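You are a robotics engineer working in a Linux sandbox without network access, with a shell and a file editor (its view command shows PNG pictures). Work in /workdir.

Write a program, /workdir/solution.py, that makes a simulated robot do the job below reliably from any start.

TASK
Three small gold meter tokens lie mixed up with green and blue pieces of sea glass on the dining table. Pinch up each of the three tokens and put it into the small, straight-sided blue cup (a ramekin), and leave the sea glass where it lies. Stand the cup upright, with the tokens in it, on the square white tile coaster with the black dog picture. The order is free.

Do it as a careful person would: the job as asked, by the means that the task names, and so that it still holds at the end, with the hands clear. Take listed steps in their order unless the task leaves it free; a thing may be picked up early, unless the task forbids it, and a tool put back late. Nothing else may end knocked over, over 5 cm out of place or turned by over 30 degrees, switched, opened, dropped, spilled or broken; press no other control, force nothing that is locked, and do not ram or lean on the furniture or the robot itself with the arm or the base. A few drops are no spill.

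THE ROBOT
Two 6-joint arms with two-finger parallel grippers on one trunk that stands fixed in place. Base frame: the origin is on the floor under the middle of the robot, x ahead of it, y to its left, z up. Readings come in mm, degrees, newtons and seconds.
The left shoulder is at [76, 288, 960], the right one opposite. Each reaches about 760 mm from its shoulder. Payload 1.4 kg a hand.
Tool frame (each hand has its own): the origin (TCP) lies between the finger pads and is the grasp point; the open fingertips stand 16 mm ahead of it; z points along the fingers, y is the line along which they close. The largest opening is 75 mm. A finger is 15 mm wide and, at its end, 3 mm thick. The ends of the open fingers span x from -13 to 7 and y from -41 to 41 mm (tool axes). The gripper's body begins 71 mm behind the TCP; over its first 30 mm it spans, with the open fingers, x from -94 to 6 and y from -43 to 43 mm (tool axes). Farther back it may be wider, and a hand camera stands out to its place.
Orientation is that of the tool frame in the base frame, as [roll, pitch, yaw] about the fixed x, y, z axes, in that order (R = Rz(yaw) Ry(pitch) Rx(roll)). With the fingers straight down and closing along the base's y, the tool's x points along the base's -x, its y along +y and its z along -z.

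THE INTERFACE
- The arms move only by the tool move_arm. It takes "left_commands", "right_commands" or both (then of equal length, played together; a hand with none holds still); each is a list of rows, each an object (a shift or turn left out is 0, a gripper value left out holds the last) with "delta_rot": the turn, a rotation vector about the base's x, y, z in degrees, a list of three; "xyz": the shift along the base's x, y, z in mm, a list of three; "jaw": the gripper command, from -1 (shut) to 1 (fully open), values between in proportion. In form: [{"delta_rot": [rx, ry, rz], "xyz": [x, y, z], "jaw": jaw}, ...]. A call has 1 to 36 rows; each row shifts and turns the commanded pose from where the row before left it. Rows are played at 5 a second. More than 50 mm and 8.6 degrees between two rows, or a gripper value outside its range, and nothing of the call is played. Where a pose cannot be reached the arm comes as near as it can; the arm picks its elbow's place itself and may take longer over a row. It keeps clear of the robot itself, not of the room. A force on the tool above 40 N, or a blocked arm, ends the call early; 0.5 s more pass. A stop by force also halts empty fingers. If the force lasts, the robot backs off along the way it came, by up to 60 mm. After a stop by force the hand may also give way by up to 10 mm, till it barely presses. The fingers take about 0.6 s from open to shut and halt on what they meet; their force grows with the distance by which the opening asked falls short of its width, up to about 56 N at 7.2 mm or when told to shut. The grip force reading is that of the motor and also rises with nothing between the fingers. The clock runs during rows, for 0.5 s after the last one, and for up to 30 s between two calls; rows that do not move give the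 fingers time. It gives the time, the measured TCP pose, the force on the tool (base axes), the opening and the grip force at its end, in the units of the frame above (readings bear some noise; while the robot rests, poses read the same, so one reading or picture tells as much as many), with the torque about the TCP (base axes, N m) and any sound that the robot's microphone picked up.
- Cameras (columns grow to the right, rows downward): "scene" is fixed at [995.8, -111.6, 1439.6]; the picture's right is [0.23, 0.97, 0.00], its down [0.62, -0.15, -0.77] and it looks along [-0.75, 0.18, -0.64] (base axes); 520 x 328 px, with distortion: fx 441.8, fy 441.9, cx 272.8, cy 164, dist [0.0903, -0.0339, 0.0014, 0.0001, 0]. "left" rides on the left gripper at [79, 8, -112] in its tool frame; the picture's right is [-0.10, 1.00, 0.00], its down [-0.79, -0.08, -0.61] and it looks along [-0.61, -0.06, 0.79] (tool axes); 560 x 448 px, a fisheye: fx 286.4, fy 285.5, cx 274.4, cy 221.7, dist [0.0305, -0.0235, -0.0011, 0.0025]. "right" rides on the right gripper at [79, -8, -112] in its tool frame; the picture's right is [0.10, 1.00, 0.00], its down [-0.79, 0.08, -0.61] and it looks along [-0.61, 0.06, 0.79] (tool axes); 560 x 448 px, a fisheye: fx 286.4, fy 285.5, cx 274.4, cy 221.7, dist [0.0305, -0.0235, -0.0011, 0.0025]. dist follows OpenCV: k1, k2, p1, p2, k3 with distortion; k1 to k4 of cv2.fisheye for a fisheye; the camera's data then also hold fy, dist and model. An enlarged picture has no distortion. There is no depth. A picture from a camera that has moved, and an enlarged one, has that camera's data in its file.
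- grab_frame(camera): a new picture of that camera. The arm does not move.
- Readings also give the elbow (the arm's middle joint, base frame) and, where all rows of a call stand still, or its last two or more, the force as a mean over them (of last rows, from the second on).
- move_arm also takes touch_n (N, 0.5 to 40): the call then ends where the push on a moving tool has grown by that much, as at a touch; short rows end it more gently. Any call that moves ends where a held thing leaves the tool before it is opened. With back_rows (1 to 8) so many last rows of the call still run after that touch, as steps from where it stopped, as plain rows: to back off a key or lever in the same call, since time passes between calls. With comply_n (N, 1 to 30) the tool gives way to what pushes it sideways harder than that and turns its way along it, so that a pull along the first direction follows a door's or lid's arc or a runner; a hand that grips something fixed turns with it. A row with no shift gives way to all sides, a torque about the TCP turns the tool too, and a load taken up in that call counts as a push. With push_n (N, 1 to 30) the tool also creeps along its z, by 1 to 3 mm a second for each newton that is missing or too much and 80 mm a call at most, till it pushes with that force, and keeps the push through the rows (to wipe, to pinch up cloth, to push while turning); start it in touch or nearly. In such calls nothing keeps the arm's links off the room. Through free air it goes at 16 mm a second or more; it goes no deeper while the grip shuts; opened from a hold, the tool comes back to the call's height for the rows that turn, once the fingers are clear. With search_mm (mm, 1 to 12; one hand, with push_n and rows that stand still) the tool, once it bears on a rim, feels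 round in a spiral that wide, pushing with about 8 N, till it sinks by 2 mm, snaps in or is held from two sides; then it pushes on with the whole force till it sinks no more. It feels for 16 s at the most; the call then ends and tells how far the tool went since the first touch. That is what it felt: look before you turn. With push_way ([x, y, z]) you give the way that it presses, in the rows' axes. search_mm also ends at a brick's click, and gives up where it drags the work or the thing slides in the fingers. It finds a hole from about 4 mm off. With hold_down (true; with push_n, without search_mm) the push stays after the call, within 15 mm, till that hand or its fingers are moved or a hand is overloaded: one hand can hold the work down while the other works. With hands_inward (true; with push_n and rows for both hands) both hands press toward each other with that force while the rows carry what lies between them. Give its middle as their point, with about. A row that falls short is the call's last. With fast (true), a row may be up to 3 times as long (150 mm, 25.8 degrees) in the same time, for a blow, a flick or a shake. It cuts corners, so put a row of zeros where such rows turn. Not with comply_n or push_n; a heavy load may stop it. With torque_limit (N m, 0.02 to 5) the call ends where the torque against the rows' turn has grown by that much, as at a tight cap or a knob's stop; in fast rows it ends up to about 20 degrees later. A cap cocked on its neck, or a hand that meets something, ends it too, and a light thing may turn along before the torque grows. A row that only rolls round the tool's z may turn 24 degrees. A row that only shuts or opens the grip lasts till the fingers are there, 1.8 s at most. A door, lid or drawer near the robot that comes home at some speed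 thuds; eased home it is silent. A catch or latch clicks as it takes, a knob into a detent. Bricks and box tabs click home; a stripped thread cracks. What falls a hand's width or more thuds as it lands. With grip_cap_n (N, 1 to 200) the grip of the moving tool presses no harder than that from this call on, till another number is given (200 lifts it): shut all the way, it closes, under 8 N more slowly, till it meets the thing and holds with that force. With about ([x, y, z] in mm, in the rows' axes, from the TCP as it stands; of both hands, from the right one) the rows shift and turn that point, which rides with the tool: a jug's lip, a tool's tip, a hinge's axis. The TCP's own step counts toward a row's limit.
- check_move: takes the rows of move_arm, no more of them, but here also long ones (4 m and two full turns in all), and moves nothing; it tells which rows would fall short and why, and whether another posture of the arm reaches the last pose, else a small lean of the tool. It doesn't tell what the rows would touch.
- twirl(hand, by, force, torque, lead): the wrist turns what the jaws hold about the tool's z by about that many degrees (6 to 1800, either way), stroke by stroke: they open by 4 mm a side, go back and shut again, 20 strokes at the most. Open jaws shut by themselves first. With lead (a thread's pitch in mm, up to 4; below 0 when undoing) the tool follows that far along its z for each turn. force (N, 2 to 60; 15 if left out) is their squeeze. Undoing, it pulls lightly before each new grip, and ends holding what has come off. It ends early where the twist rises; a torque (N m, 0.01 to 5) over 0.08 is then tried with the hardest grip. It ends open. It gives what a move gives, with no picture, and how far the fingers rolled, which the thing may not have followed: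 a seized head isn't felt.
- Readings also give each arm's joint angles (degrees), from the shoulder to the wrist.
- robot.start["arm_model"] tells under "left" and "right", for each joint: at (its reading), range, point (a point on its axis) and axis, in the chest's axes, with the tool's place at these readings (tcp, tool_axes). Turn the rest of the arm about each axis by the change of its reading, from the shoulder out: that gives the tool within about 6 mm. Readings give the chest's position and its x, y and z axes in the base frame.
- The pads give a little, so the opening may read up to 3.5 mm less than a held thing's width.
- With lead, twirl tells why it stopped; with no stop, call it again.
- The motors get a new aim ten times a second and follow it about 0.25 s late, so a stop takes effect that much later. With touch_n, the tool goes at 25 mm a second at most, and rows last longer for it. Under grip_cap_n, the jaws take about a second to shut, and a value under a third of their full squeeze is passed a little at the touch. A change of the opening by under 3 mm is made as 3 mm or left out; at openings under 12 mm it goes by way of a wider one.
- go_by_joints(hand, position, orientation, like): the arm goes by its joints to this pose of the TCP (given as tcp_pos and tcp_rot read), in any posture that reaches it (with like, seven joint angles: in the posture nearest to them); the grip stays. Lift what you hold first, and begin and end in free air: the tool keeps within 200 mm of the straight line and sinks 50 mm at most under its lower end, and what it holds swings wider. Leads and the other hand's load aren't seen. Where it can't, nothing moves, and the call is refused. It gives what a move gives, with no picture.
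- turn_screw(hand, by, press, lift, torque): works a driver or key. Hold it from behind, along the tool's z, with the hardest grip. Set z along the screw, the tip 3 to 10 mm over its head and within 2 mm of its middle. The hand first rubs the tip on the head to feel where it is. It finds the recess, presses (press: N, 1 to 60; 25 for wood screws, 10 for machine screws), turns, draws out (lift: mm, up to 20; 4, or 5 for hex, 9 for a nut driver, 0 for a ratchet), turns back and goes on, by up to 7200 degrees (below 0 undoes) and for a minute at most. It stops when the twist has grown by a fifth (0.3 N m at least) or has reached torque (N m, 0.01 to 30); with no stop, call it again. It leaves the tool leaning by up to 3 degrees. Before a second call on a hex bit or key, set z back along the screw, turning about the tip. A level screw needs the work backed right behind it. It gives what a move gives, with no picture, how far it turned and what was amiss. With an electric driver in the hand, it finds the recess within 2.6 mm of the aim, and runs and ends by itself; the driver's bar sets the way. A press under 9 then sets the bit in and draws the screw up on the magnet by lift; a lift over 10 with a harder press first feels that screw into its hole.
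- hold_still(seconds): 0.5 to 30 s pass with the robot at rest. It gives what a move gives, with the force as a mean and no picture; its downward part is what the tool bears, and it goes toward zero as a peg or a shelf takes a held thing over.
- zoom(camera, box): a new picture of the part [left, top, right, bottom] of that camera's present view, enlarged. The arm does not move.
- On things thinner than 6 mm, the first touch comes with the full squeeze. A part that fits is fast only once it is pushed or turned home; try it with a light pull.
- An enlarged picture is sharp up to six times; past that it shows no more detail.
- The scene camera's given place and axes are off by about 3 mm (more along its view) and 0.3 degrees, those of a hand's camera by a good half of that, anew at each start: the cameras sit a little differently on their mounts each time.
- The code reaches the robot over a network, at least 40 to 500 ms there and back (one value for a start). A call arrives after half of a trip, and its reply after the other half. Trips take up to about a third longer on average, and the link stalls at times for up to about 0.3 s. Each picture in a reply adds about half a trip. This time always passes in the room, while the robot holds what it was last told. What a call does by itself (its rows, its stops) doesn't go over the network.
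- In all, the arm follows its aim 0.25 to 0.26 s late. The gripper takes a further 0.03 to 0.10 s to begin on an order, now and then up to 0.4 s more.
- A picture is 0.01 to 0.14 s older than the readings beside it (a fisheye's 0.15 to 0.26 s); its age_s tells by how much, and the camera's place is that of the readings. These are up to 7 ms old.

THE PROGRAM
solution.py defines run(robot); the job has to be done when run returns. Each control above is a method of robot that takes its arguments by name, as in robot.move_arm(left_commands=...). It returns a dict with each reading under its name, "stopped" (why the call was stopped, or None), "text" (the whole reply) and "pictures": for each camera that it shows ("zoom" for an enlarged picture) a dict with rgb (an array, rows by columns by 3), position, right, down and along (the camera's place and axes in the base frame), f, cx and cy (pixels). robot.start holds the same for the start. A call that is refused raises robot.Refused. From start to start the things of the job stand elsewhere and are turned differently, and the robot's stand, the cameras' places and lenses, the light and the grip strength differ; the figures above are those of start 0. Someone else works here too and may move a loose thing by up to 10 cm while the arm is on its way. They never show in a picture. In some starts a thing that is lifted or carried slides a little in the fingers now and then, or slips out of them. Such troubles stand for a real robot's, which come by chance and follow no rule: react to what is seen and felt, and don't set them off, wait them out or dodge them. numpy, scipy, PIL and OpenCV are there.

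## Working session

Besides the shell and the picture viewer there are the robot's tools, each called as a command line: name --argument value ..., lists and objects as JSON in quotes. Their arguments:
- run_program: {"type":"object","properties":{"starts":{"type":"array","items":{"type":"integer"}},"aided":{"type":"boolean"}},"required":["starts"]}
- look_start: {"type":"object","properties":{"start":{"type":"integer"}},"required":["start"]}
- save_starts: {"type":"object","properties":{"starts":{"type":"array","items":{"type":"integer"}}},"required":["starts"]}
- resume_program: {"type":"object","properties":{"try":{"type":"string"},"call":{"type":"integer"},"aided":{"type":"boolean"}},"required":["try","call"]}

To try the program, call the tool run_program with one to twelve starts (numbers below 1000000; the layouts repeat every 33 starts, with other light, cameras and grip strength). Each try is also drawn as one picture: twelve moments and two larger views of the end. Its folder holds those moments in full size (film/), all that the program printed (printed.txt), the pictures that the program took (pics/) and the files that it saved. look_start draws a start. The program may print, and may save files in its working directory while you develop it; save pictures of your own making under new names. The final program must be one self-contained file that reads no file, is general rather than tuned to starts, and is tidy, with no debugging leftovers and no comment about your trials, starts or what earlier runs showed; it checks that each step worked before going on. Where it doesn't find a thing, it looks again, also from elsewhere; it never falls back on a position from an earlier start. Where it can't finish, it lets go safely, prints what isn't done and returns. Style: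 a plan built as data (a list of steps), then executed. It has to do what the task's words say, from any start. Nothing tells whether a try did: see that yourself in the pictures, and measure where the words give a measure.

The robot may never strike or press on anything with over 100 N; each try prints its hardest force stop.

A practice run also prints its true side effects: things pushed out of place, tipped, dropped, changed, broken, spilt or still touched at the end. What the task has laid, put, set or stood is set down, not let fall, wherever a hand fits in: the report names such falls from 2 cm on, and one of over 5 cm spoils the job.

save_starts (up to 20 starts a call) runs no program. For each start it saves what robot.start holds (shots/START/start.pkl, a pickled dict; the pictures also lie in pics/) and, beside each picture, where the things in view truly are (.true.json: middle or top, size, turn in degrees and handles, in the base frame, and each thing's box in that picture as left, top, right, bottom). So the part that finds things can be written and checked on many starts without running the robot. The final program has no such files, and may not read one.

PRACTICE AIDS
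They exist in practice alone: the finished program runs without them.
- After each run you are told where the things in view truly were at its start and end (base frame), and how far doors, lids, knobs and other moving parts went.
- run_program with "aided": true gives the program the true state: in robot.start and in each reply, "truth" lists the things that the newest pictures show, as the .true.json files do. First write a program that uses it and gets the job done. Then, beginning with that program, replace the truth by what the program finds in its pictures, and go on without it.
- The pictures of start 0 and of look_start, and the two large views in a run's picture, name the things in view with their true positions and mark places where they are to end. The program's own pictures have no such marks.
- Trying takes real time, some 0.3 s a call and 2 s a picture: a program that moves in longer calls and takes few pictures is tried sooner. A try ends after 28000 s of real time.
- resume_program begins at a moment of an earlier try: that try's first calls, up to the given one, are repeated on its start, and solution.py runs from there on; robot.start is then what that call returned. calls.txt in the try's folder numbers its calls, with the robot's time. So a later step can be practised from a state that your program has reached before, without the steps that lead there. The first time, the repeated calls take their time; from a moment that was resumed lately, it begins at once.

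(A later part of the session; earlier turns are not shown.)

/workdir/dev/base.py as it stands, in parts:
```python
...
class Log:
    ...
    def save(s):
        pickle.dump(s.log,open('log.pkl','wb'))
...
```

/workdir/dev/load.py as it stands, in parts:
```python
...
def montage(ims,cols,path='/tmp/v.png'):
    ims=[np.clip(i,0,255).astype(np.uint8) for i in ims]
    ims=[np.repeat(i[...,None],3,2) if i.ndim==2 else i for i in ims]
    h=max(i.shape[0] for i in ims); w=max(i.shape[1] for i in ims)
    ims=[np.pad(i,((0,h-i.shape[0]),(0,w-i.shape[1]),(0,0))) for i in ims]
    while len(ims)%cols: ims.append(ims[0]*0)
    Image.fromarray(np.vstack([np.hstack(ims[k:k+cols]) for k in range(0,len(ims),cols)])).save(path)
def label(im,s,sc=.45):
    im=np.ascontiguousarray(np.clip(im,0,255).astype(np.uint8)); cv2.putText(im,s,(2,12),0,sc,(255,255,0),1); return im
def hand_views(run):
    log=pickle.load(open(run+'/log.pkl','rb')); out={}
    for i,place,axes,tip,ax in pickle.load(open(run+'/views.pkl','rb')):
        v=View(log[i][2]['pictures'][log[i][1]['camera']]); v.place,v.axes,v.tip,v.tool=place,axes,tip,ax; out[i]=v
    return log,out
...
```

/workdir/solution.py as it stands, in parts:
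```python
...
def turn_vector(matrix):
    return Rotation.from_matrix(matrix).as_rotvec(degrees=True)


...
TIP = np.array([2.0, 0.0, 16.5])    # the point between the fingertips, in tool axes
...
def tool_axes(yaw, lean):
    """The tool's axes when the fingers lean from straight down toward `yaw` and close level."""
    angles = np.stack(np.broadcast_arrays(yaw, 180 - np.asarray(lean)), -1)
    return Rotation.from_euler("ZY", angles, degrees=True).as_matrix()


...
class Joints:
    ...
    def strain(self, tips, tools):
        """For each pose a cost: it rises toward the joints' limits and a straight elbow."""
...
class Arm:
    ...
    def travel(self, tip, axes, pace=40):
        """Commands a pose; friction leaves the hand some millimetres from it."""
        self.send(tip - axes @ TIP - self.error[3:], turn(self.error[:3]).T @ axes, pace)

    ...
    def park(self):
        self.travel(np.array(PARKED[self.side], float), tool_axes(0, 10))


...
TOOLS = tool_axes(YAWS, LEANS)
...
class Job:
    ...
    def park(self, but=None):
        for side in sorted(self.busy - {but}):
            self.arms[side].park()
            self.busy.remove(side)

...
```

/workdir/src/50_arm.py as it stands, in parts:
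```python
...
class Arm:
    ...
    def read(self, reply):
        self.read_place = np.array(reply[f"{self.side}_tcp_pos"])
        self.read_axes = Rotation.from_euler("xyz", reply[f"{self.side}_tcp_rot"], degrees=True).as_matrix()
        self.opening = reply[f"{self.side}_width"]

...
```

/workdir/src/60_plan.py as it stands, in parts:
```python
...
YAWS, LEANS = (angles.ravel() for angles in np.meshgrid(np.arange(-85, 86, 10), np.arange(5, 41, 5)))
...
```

View /tmp/v.png

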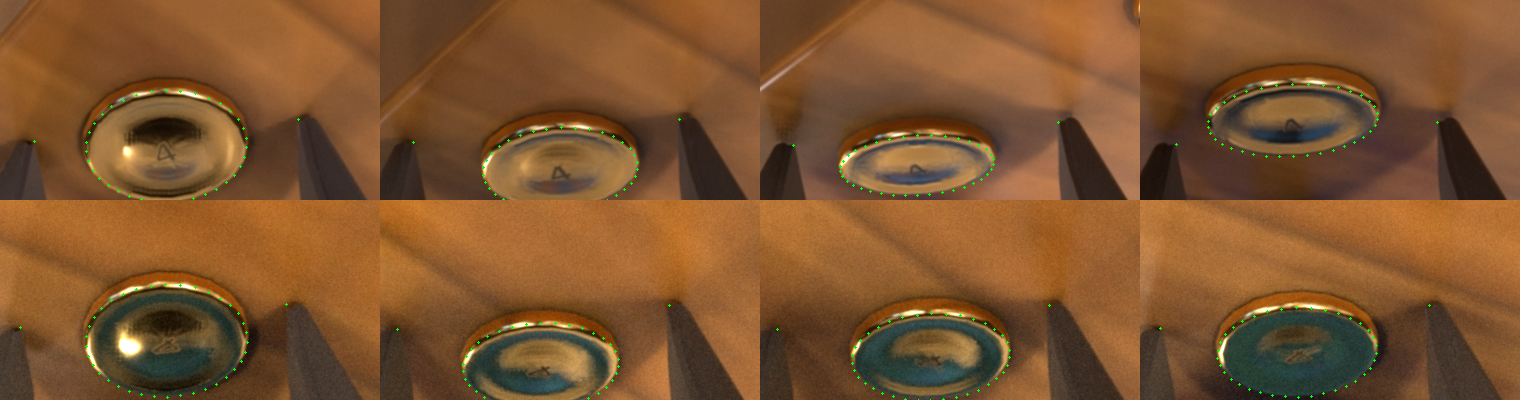

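```bash
cd /workdir; sed -e 's/, /,/g' runs/007_start16/notes.txt | awk '/== grip/{g=1} g' | cut -c1-130 | head -42; echo; sed -e 's/, /,/g' runs/007_start2/notes.txt | grep -B12 'does not get' | cut -c1-130; sed -e 's/, /,/g' runs/007_start16/notes.txt | grep -B4 'no longer' | cut -c1-130
```

```text
186 == grip_cup right [450.0,-133.0,758.0]
186  > travel [514.0,-15.5,825.0] y15 l25.0 r0.0
187     tip [514.5,-16.3,831.0] y15 l24.9 r0.1 lag [0.5,-0.8,6.0] F [-7.0,-6.0,-0.0] w 74.90 0.10 
188   align [-2.6,-0.6,4.1,0.6,4.2,-1.9] 0.54
188    find_cup [503.0,24.0,750.0]
189     tip [515.9,-12.0,828.7] y19 l24.8 r-2.8 lag [1.2,-0.3,5.6] F [-1.0,-2.0,0.0] w 36.00 0.20 
189  > settle [514.0,-14.5,810.0] y15 l25.0 r0.0
190     tip [512.2,-12.8,807.4] y15 l24.7 r-0.9 lag [-0.5,1.6,3.0] F [3.0,2.0,1.0] w 36.00 0.10 
191     tip [513.7,-16.3,804.7] y15 l24.5 r0.0 lag [-0.7,-0.3,-2.2] F [4.0,4.0,-0.0] w 36.00 0.20 
191  > settle [514.0,-14.5,780.0] y15 l25.0 r0.0
192     tip [516.0,-12.5,790.9] y15 l26.2 r0.7 lag [1.0,1.5,8.5] F [-0.0,0.0,2.0] w 36.00 0.10 
193     tip [512.8,-16.3,775.8] y15 l24.7 r0.0 lag [-0.0,-0.4,4.4] F [-10.0,-5.0,2.0] w 36.00 0.00 
194     tip [512.7,-14.3,778.7] y15 l24.6 r0.0 lag [-1.2,-0.2,3.1] F [-5.0,-3.0,0.0] w 36.00 0.10 
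194  > settle [514.0,-14.5,770.0] y15 l25.0 r0.0
195     tip [515.4,-13.1,774.2] y15 l25.2 r0.0 lag [0.2,1.2,7.2] F [-1.0,-0.0,2.0] w 36.00 0.00 
196     tip [514.8,-14.0,769.8] y15 l25.3 r0.0 lag [0.9,1.6,7.0] F [-0.0,1.0,1.0] w 36.00 0.00 
197     tip [514.7,-14.9,767.9] y15 l25.3 r0.0 lag [0.8,0.7,5.1] F [1.0,-1.0,1.0] w 6.60 45.50 
197  > rise 799.76
198     tip [513.2,-16.0,768.4] y15 l25.0 r-0.2 lag [-0.6,-0.3,-6.3] F [-2.0,0.0,-2.0] w 6.60 45.40 
199     tip [506.6,-19.5,773.1] y15 l22.9 r-0.9 lag [-8.1,-4.5,-13.5] F [-2.0,-2.0,-2.0] w 6.60 45.10 
200     tip [515.2,-14.7,783.9] y15 l25.3 r-0.2 lag [-7.6,-4.3,-14.7] F [3.0,3.0,-3.0] w 6.60 45.00 
201     tip [514.0,-16.2,790.6] y15 l24.9 r-0.2 lag [-8.2,-5.5,-19.9] F [1.0,-0.0,-4.0] w 6.60 45.50 
202     tip [516.6,-14.3,802.5] y15 l25.6 r0.0 lag [-6.4,-4.9,-17.2] F [2.0,2.0,-3.0] w 6.60 45.20 
202 == stand_cup right [450.0,-133.0,758.0]
202  > carry [461.0,-171.5,799.8] y15 l25.0 r0.0
203     tip [459.8,-169.8,808.5] y15 l25.4 r0.4 lag [-7.7,-3.3,-8.5] F [4.0,2.0,-2.0] w 6.60 44.70 
204   align [-2.6,1.5,4.8,-0.1,5.5,-2.9] 0.45
204    find_coaster co[446.0,-134.0]@63
204    find_cup [452.5,-124.4,787.5]
204  > settle [451.0,-177.9,792.3] y15 l25.0 r0.0
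205     tip [450.6,-176.6,792.4] y15 l24.9 r0.7 lag [-8.0,-2.3,-8.4] F [4.0,1.0,-2.0] w 6.60 44.80 
205  > touch_down [451.0,-177.9,778.3] y15 l25.0 r0.0
206     tip [454.4,-176.9,788.4] y15 l25.9 r0.3 lag [-4.8,-1.4,-0.3] F [0.0,0.0,0.0] w 6.60 45.20 
207     tip [451.5,-178.8,783.6] y15 l25.4 r-0.2 lag [-4.4,-2.3,-1.1] F [-0.0,-1.0,0.0] w 6.60 45.00 
208     tip [449.5,-179.5,778.8] y15 l24.7 r-0.2 lag [-5.8,-3.9,-2.0] F [-2.0,-2.0,-0.0] w 6.60 45.10 
209     tip [449.8,-178.8,774.7] y15 l24.6 r-0.2 lag [-6.9,-4.7,-2.0] F [-2.0,-1.0,1.0] w 6.60 45.50 
210     tip [454.5,-176.3,774.2] y15 l25.8 r0.0 lag [-3.7,-3.2,1.4] F [-5.0,-2.0,3.0] w 6.60 44.80 
211     tip [454.4,-176.3,774.0] y15 l25.8 r0.1 lag [-3.8,-3.2,1.2] F [-3.0,-2.0,2.0] w 35.70 0.10 
211  > rise 823.00
212     tip [454.0,-176.4,777.6] y15 l25.4 r0.1 lag [-4.1,-3.3,-7.1] F [1.0,0.0,-2.0] w 35.70 0.10 
213     tip [455.0,-176.3,789.2] y15 l25.6 r0.2 lag [-3.4,-3.4,-7.6] F [-1.0,-0.0,-2.0] w 35.70 0.00 
214     tip [458.0,-174.8,805.1] y15 l27.0 r0.2 lag [-0.1,-2.1,-3.8] F [1.0,0.0,-2.0] w 35.70 0.00 

228     tip [319.2,-63.9,777.7] y5 l25.6 r0.3 lag [1.6,1.8,5.7] F [0.0,-1.0,3.0] w 39.60 0.10  right hand out of reach,approached 
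229     tip [319.1,-63.9,777.7] y5 l25.5 r0.3 lag [1.5,1.8,5.7] F [0.0,-0.0,2.0] w 39.60 0.10  right hand out of reach,approached 
230     tip [319.1,-63.9,777.6] y5 l25.5 r0.3 lag [1.5,1.8,5.6] F [0.0,0.0,2.0] w 39.60 0.10  right hand out of reach,approached a
231   align [-0.5,-0.4,2.4,7.8,-5.4,-2.6] 0.36
231    find_tokens ([316.5,-65.8,750.0])
231  > settle [316.5,-65.8,764.0] y5 l25.0 r0.0
232     tip [319.0,-64.6,777.5] y5 l25.6 r0.4 lag [2.3,1.1,13.4] F [0.0,-0.0,1.0] w 39.60 0.00  right hand out of reach,approached
233     tip [319.0,-64.6,777.4] y5 l25.6 r0.4 lag [2.3,1.1,13.3] F [-0.0,-1.0,2.0] w 39.60 0.10  right hand out of reach,approache
234     tip [319.0,-64.6,777.4] y5 l25.6 r0.4 lag [2.3,1.1,13.3] F [0.0,-1.0,2.0] w 39.60 0.10  right hand out of reach,approached
235     tip [318.9,-64.7,777.3] y5 l25.6 r0.4 lag [2.2,1.0,13.2] F [-0.0,0.0,1.0] w 39.60 0.00  right hand out of reach,approached
236     tip [318.9,-64.7,777.3] y5 l25.6 r0.4 lag [2.2,1.0,13.2] F [0.0,0.0,2.0] w 39.60 0.00  right hand out of reach,approached 
237     tip [318.9,-64.7,777.3] y5 l25.6 r0.4 lag [2.2,1.0,13.2] F [1.0,0.0,2.0] w 39.60 0.00  right hand out of reach,approached 
237 !!!! the right hand does not get to its place
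375  > settle [603.0,51.0,772.0] y-25 l40.0 r0.0
376     tip [604.1,49.9,772.0] y-25 l40.2 r0.2 lag [5.7,2.8,10.4] F [1.0,-0.0,2.0] w 39.90 0.00 
377   align [1.5,-0.0,1.3,-1.3,15.6,0.5] 0.33
377    find_tokens ()
377 !!!! the token is no longer under the hand
```

```bash
cd /workdir; python - <<'EOF'
import pickle
log=pickle.load(open('runs/007_start2/log.pkl','rb'))
r=log[232][2]; print([ (k,v) for k,v in r.items() if 'reach' in k], r['right_joint angles'], r['right_elbow'])
log=pickle.load(open('runs/007_start16/log.pkl','rb'))
print([ (i,k,v) for i,x in enumerate(log) for k,v in x[2].items() if 'reach' in k or 'sound' in k or 'hear' in k][:5])
EOF
sed -e 's/, /,/g' runs/007_start2/notes.txt | awk '$1>=220 && $1<=226' | cut -c1-130; sed -e 's/, /,/g' runs/007_start16/notes.txt | awk '/== grip/{g++} g>=2' | cut -c1-130 | tail -n +1 | awk '$1>425' | head -56
```

```text
[('right hand out of reach, approached as far as the arm can', "row 1 (row 1: the arm would meet the robot's body; short by 6.0 mm and 0.0 degrees)")] [47.7, 20.3, 0.0, 126.7, 14.0, 107.0, 42.6] [135.3, -217.9, 1208.0]
[]
220     tip [394.7,-49.2,815.1] y35 l24.9 r-0.1 lag [-1.5,-0.7,-5.8] F [1.0,0.0,-2.0] w 30.80 0.00 
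221   align [-0.5,-0.6,2.4,6.8,-3.2,-2.3] 0.47
221    holds_gold True
221 == pinch_token right [315.5,-64.8,750.0]
221  > carry [315.5,-64.8,810.0] y5 l25.0 r0.0
222     tip [319.2,-61.7,814.5] y5 l25.4 r-0.1 lag [2.1,2.4,-1.3] F [3.0,2.0,-1.0] w 30.80 0.00 
223   align [-0.7,-0.3,2.5,7.8,-4.8,-2.4] 0.50
223    find_coaster None
223    find_cup [392.5,-48.8,750.0]
223    find_tokens ([317.5,-65.8,750.0] [323.5,-18.8,750.0])
224     tip [318.5,-65.3,813.4] y5 l25.0 r-0.3 lag [0.6,0.4,-2.2] F [3.0,2.0,-1.0] w 39.60 0.20 
224  > settle [317.5,-65.8,810.0] y5 l25.0 r0.0
224  > settle [317.5,-65.8,772.0] y5 l25.0 r0.0
225     tip [319.7,-63.2,779.8] y5 l25.6 r0.3 lag [2.7,2.9,5.5] F [1.0,-0.0,2.0] w 39.60 0.00 
226     tip [319.2,-63.8,777.8] y5 l25.6 r0.3 lag [4.3,4.8,11.3] F [-0.0,-0.0,2.0] w 39.60 0.00  right hand out of reach,approache
435 == grip_cup right [452.0,-134.0,758.0]
435  > travel [230.0,400.0,985.0] y-0 l10.0 r0.0
436     tip [230.2,401.3,985.1] y0 l9.6 r0.2 lag [0.3,1.3,0.2] F [-1.0,-2.0,-2.0] w 30.80 0.00 
436  > travel [451.8,-183.9,833.0] y15 l15.0 r-0.0
437     tip [448.6,-183.9,837.3] y15 l14.7 r-0.1 lag [-3.1,-0.0,4.4] F [-5.0,-3.0,-0.0] w 39.90 0.00 
438   align [-1.7,-0.3,4.4,0.4,4.5,-1.7] 0.49
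438    find_cup [444.0,-141.0,758.0]
439     tip [447.9,-184.2,839.9] y16 l13.7 r1.6 lag [-3.0,-0.3,4.5] F [-4.0,-1.0,0.0] w 36.00 0.10 
439  > settle [449.8,-180.9,818.0] y15 l15.0 r-0.0
440     tip [454.7,-179.2,820.0] y15 l15.7 r0.0 lag [1.7,1.2,6.4] F [-0.0,-1.0,2.0] w 36.00 0.10 
441     tip [450.5,-180.8,815.9] y15 l15.0 r-0.2 lag [2.4,1.4,4.3] F [1.0,-0.0,1.0] w 36.00 0.10 
441  > settle [449.8,-180.9,788.0] y15 l15.0 r-0.0
442     tip [449.3,-181.2,789.1] y15 l14.9 r-0.1 lag [1.9,1.1,5.4] F [-1.0,-1.0,2.0] w 36.00 0.30 
442  > settle [449.8,-180.9,778.0] y15 l15.0 r-0.0
443     tip [450.0,-180.6,779.5] y15 l15.1 r-0.1 lag [2.1,1.4,6.9] F [1.0,-1.0,2.0] w 36.00 0.00 
444     tip [449.6,-180.3,777.9] y15 l14.9 r0.1 lag [1.8,1.7,5.3] F [0.0,-1.0,2.0] w 6.60 47.40 
444  > rise 801.48
445     tip [447.5,-181.1,778.7] y15 l14.4 r0.0 lag [-0.2,1.0,-5.9] F [0.0,-0.0,-3.0] w 6.60 47.30 
446     tip [441.8,-182.4,784.6] y15 l12.6 r-0.1 lag [-7.4,-0.9,-11.9] F [0.0,-0.0,-4.0] w 6.60 47.00 
447     tip [450.4,-180.6,798.0] y15 l15.3 r-0.2 lag [-6.8,-1.2,-10.5] F [2.0,-0.0,-4.0] w 6.60 47.70 
448     tip [449.1,-181.2,800.9] y15 l14.7 r-0.1 lag [-7.3,-2.0,-11.2] F [-0.0,0.0,-3.0] w 6.60 47.90 
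448 == stand_cup right [452.0,-134.0,758.0]
448  > carry [457.8,-173.9,801.5] y15 l15.0 r-0.0
449     tip [462.2,-172.6,811.0] y15 l16.5 r0.3 lag [-3.3,-1.0,-1.7] F [-5.0,-0.0,-2.0] w 2.80 50.30 
450   align [-1.9,-0.5,4.1,-1.3,4.1,-2.2] 0.58
450    find_coaster co[447.0,-134.0]@63
450    find_cup [430.5,-159.1,789.0]
450  > settle [477.7,-147.6,792.8] y15 l15.0 r-0.0
451     tip [481.7,-148.7,798.0] y15 l15.6 r0.2 lag [0.6,-2.1,3.6] F [-5.0,-2.0,0.0] w 2.80 50.10 
452     tip [481.3,-147.7,796.6] y15 l15.5 r0.2 lag [4.1,-2.3,7.4] F [-1.0,-1.0,2.0] w 2.80 50.30 
453     tip [480.6,-145.8,795.1] y15 l15.6 r0.3 lag [7.0,-0.6,9.7] F [3.0,-0.0,2.0] w 2.80 50.10 
454     tip [480.5,-146.1,794.6] y15 l15.5 r0.2 lag [9.7,0.8,11.6] F [-2.0,-3.0,3.0] w 2.80 50.50 
455     tip [480.5,-146.3,794.3] y15 l15.6 r-0.0 lag [12.3,2.2,13.1] F [3.0,0.0,4.0] w 2.80 50.50 
456     tip [480.3,-146.5,793.9] y15 l15.7 r-0.0 lag [14.7,3.3,14.2] F [1.0,0.0,3.0] w 3.10 50.50 
456  > touch_down [477.7,-147.6,778.8] y15 l15.0 r-0.0
457     tip [480.2,-146.7,792.3] y15 l15.8 r-0.1 lag [17.0,4.2,25.8] F [2.0,1.0,8.0] w 3.10 50.20 
458     tip [480.2,-146.9,792.0] y15 l15.7 r-0.1 lag [19.3,5.0,29.4] F [-2.0,-1.0,10.0] w 3.10 50.80 
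459     tip [480.3,-146.8,791.7] y15 l15.7 r-0.1 lag [21.8,5.8,33.1] F [-2.0,-1.0,10.0] w 3.10 50.40 
460     tip [480.4,-147.1,791.4] y15 l15.6 r-0.0 lag [24.4,6.3,36.8] F [-3.0,-1.0,13.0] w 3.10 50.70 
461     tip [480.4,-147.0,791.2] y15 l15.6 r0.1 lag [27.0,6.9,40.6] F [-3.0,-1.0,14.0] w 3.10 50.80 
462     tip [480.4,-146.7,791.0] y15 l15.5 r0.1 lag [29.6,7.7,44.3] F [-1.0,-0.0,16.0] w 3.10 50.50 
463     tip [480.3,-146.3,790.7] y15 l15.6 r0.1 lag [32.1,8.9,48.0] F [1.0,0.0,18.0] w 3.10 50.50 
464     tip [480.3,-146.4,790.5] y15 l15.5 r0.2 lag [34.7,10.0,51.8] F [0.0,-1.0,19.0] w 3.10 50.70 
465     tip [480.5,-147.0,790.2] y15 l15.5 r0.2 lag [37.4,10.6,55.5] F [-0.0,-0.0,21.0] w 3.10 50.20 
465 !!!! the right hand finds no rest where it should
465 == let_go
465  > rise 810.00
466     tip [480.4,-147.0,790.9] y15 l15.6 r0.2 lag [37.3,10.6,44.2] F [2.0,1.0,15.0] w 3.10 50.00 
467     tip [479.7,-147.0,791.6] y15 l15.4 r0.2 lag [36.5,10.6,32.9] F [-2.0,-0.0,11.0] w 3.10 50.40 
468     tip [477.7,-148.0,792.6] y15 l14.8 r0.2 lag [33.9,9.7,21.9] F [4.0,1.0,5.0] w 3.10 50.50 
469     tip [473.2,-148.3,793.5] y15 l13.8 r0.1 lag [27.0,8.6,10.8] F [-0.0,0.0,2.0] w 3.10 50.10 
470     tip [463.8,-151.3,795.9] y15 l11.5 r-0.2 lag [11.4,4.7,1.4] F [1.0,-0.0,1.0] w 3.10 50.50 
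471     tip [465.9,-151.6,797.9] y15 l12.1 r-0.1 lag [-2.3,0.4,-8.5] F [4.0,1.0,-3.0] w 2.80 50.00 
472     tip [474.2,-150.7,804.4] y15 l13.8 r-0.4 lag [-8.2,-3.0,-14.0] F [1.0,-0.0,-4.0] w 2.80 50.20 
473     tip [481.7,-148.4,810.8] y15 l15.6 r-0.1 lag [-7.1,-4.3,-13.2] F [2.0,1.0,-4.0] w 2.80 50.40 
473  > carry [450.0,-180.6,810.0] y15 l15.0 r-0.0
```

```bash
cd /workdir
cat > dev/t13.py <<'EOF'
exec(open('/workdir/dev/load.py').read())
ims=[]
for run,idx in (('007_start16',(204,450)),('007_start12',None),('007_start11',None),('007_start30',None),('007_start2',None)):
    log,H=hand_views('runs/'+run)
    for i in idx or [max(H)]: ims.append(label(H[i].rgb[:330,40:520]*1.3,run+' %d'%i))
montage(ims,3)
EOF
python dev/t13.py; for s in 2 11 12 23 30; do sed -e 's/, /,/g' runs/007_start$s/notes.txt | awk '/== stand/{g=1} g' | grep -E 'find_c|touch_down| w 3[5-6]' | awk '/ w 3/{if(n++)next} {print}' | cut -c1-70 | tr '\n' '|' | tr -s ' '; echo; done
```

```text
335 find_coaster co[374.0,-291.0]@15|335 find_cup [369.8,-286.2,786.2]|337 > touch_down [373.7,-327.8,779.4] y-5 l15.0 r0.0|341 tip [376.8,-327.8,780.2] y-5 l15.8 r0.0 lag [3.1,-1.5,1.5] F [|352 find_coaster co[378.0,-291.0]@15|352 find_cup [370.0,-296.0,750.0]|352 find_cup [377.0,-292.0,758.0]|
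124 find_coaster co[531.0,-207.0]@45|124 find_cup [559.9,-179.2,790.2]|126 > touch_down [511.2,-262.3,781.0] y5 l40.0 r0.0|134 tip [512.5,-261.7,775.7] y5 l40.4 r0.2 lag [-2.9,-0.7,3.7] F [|145 find_coaster co[533.0,-205.0]@45|145 find_cup [496.0,-226.0,750.0]|145 find_cup [505.0,-224.0,758.0]|147 find_cup [505.0,-224.0,758.0]|159 find_coaster co[530.0,-206.0]@45|159 find_cup [540.1,-203.9,792.2]|161 > touch_down [525.1,-249.0,778.2] y5 l15.0 r-0.0|176 find_coaster co[533.0,-205.0]@45|176 find_cup [522.0,-209.0,750.0]|176 find_cup [531.0,-208.0,758.0]|
125 find_coaster co[438.0,-179.0]@69|125 find_cup [435.9,-164.1,788.8]|127 > touch_down [445.8,-221.5,776.9] y15 l15.0 r-0.0|132 tip [447.8,-221.2,771.8] y15 l15.4 r0.1 lag [3.0,-0.1,7.4] F [|140 find_coaster None|140 find_cup None|146 > touch_down [487.0,16.5,750.0] y35 l25.0 r0.0|158 find_cup [437.0,-182.0,758.0]|175 find_coaster co[442.0,-178.0]@72|175 find_cup [433.0,-179.0,750.0]|175 find_cup [439.0,-182.0,758.0]|
124 find_coaster co[490.0,-153.0]@60|124 find_cup [492.1,-136.7,795.5]|126 > touch_down [466.9,-119.2,776.9] y25 l15.0 r-0.0|130 tip [469.8,-118.2,777.7] y25 l15.8 r-0.1 lag [0.2,3.5,8.4] F [|141 find_coaster co[492.0,-150.0]@60|141 find_cup [486.0,-156.0,750.0]|141 find_cup [490.0,-151.0,758.0]|
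124 find_coaster co[519.0,-193.0]@6|124 find_cup [524.3,-183.0,792.8]|127 > touch_down [533.7,-231.6,779.9] y15 l35.0 r0.0|131 tip [538.2,-231.1,781.7] y15 l36.1 r-0.0 lag [0.4,0.0,4.4] F [|142 find_coaster co[522.0,-194.0]@6|142 find_cup [512.0,-198.0,750.0]|142 find_cup [520.0,-197.0,758.0]|
```

View /tmp/v.png

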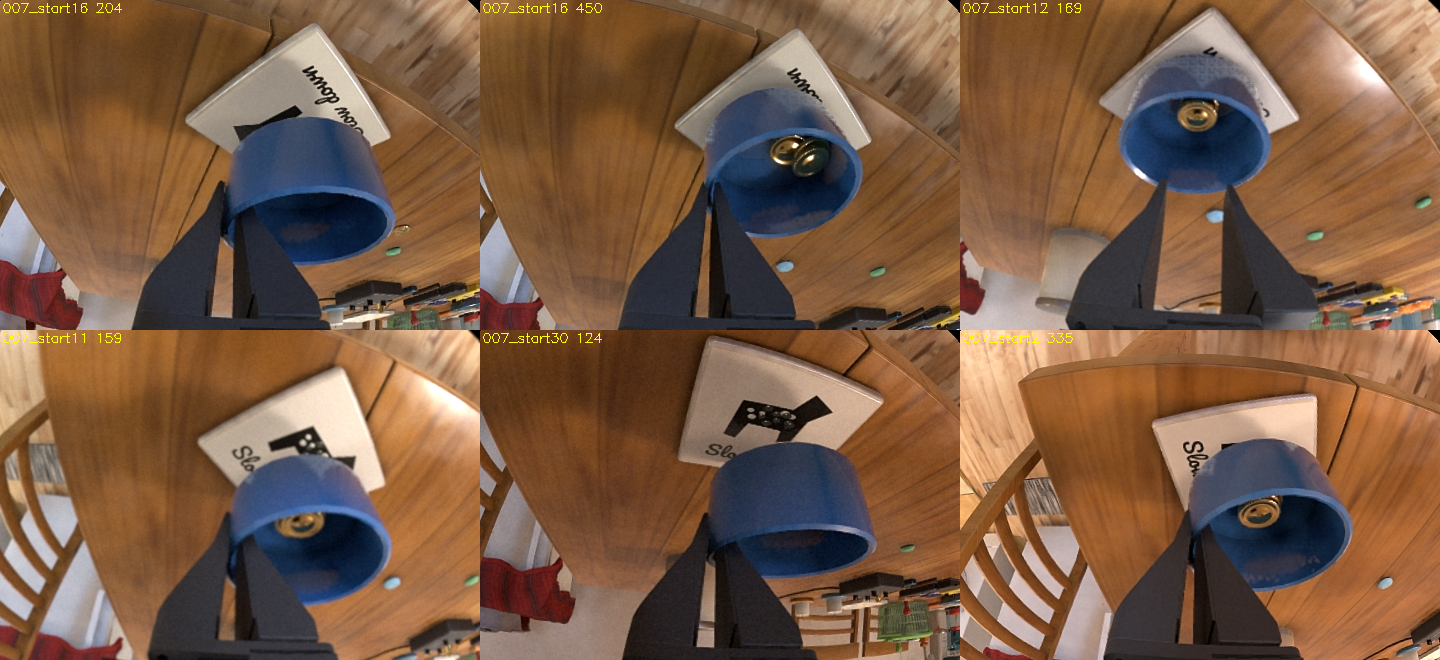

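```bash
cd /workdir; cat > dev/exp5.py <<'EOF'

def run(robot):
    job=Job(robot); job.park(); rng=np.random.default_rng(1); out=[]
    for side,sg in (('right',-1),('left',1)):
        arm=job.arms[side]; arm.travel(np.array([380,sg*200,880.]),tool_axes(0,10))
        for _ in range(350 if sg<0 else 120):
            tip=np.array([rng.uniform(290,420),sg*rng.uniform(-150,330),rng.choice([745,745,810])])
            c=arm.joints.strain(tip,TOOLS); ok=np.flatnonzero(np.isfinite(c))
            if not len(ok): continue
            i=rng.choice(ok); p=tip-TOOLS[i]@TIP
            r=robot.check_move(**{side+'_commands':[{'xyz':(p-arm.aim[0]).tolist(),'delta_rot':turn_vector(TOOLS[i]@arm.aim[1].T).tolist()}]})
            out.append((side,tip,i,{k:v for k,v in r.items() if 'short' in k}))
        arm.park()
    _pk.dump(out,open('checks.pkl','wb'))
EOF
cat src/*.py dev/exp5.py dev/tail.py > solution.py
```

```text
(no output)
```

run_program --starts '[9]' --aided true

```text
start 9: the program ran to its end; ended at 84 s after 476 calls; force stops 0; side effects: none; picture: runs/009_start9/film.png
truly, at the start (base frame, mm): meter token middle [330.0, 14.0, 751.0], turned 77.0 degrees; ramekin middle [421.0, -85.0, 771.0], turned -21.0 degrees; meter token middle [333.0, 69.0, 751.0], turned -180.0 degrees; meter token middle [466.0, 165.0, 751.0], turned -75.0 degrees; tile coaster middle [373.0, -267.0, 754.0], turned 133.0 degrees; sea glass middle [349.0, 160.0, 754.0], turned 180.0 degrees; sea glass middle [491.0, 110.0, 754.0], turned 180.0 degrees; sea glass middle [521.0, -30.0, 754.0], turned 180.0 degrees; candle lid middle [700.0, -150.0, 852.0], turned 180.0 degrees; jar candle middle [700.0, -150.0, 800.0], turned 180.0 degrees; battery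 charger middle [680.0, 242.0, 765.0], turned -180.0 degrees
truly, at the end (base frame, mm): meter token middle [330.0, 14.0, 751.0], turned 77.0 degrees; ramekin middle [421.0, -85.0, 771.0], turned -21.0 degrees; meter token middle [333.0, 69.0, 751.0], turned -180.0 degrees; meter token middle [466.0, 165.0, 751.0], turned -75.0 degrees; tile coaster middle [373.0, -267.0, 754.0], turned 133.0 degrees; sea glass middle [349.0, 160.0, 754.0], turned 180.0 degrees; remote control battery flap middle [602.0, 500.0, 768.0], turned to -0.0 degrees (shut 0.0, open 125.0)
truly, parts that move: remote control battery flap turns from 0 (shut) to 125 (open) degrees: -0 at the start, -0 to -0 on the way, -0 at the end; front charger bay slides from 0 (shut) to 0 (open) mm: -0 at the start, -0 to -0 on the way, -0 at the end; remote control channel up button slides from 0 (shut) to 2 (open) mm: -0 at the start, -0 to -0 on the way, -0 at the end
```

```bash
cd /workdir; cat > dev/t14.py <<'EOF'
exec(open('/workdir/dev/load.py').read())
import re,collections
out=pickle.load(open(glob.glob('runs/009*/checks.pkl')[0],'rb'))
why=[re.sub(r'[\d.]+','',str(o[3]))[:150] for o in out]
print(collections.Counter(why).most_common(6))
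rows=[]
for (side,tip,i,r),w in zip(out,why):
    sg=1 if side=='left' else -1
    cam=tip+TOOLS[i]@(np.array([79,0,-112])-TIP); wr=tip+TOOLS[i]@(np.array([-45,0,-165])-TIP)
    rows.append(('body' in w,cam[0],cam[1]*sg,cam[2],wr[0],wr[1]*sg,wr[2],YAWS[i]*sg,LEANS[i]))
R=np.array(rows,float); np.save('/tmp/R.npy',R)
im=np.full((420,1260,3),255,np.uint8)
for b,*x in R:
    c=(255,0,0) if b else (0,160,0)
    cv2.circle(im,(int(x[0]),int(1100-x[2])),2,c,-1); cv2.circle(im,(420+int(x[0]),int(x[1]*.7+140)),2,c,-1); cv2.circle(im,(840+int(x[3]),int(1100-x[5])),2,c,-1)
for k in range(3):
    for x in (100,200,300): cv2.line(im,(420*k+x,0),(420*k+x,420),(200,200,200))
for z in (800,900): cv2.line(im,(0,1100-z),(1260,1100-z),(200,200,200))
montage([im],1)
EOF
python dev/t14.py
```

```text
[('{}', 459), ('{\'right hand would fall short\': "row  (row : the arm would meet the robot\'s body; short by  mm and  degrees; no clear posture reaches the last pose fr', 10), ('{\'left hand would fall short\': "row  (row : the arm would meet the robot\'s body; short by  mm and  degrees; no clear posture reaches the last pose fro', 1)]
```

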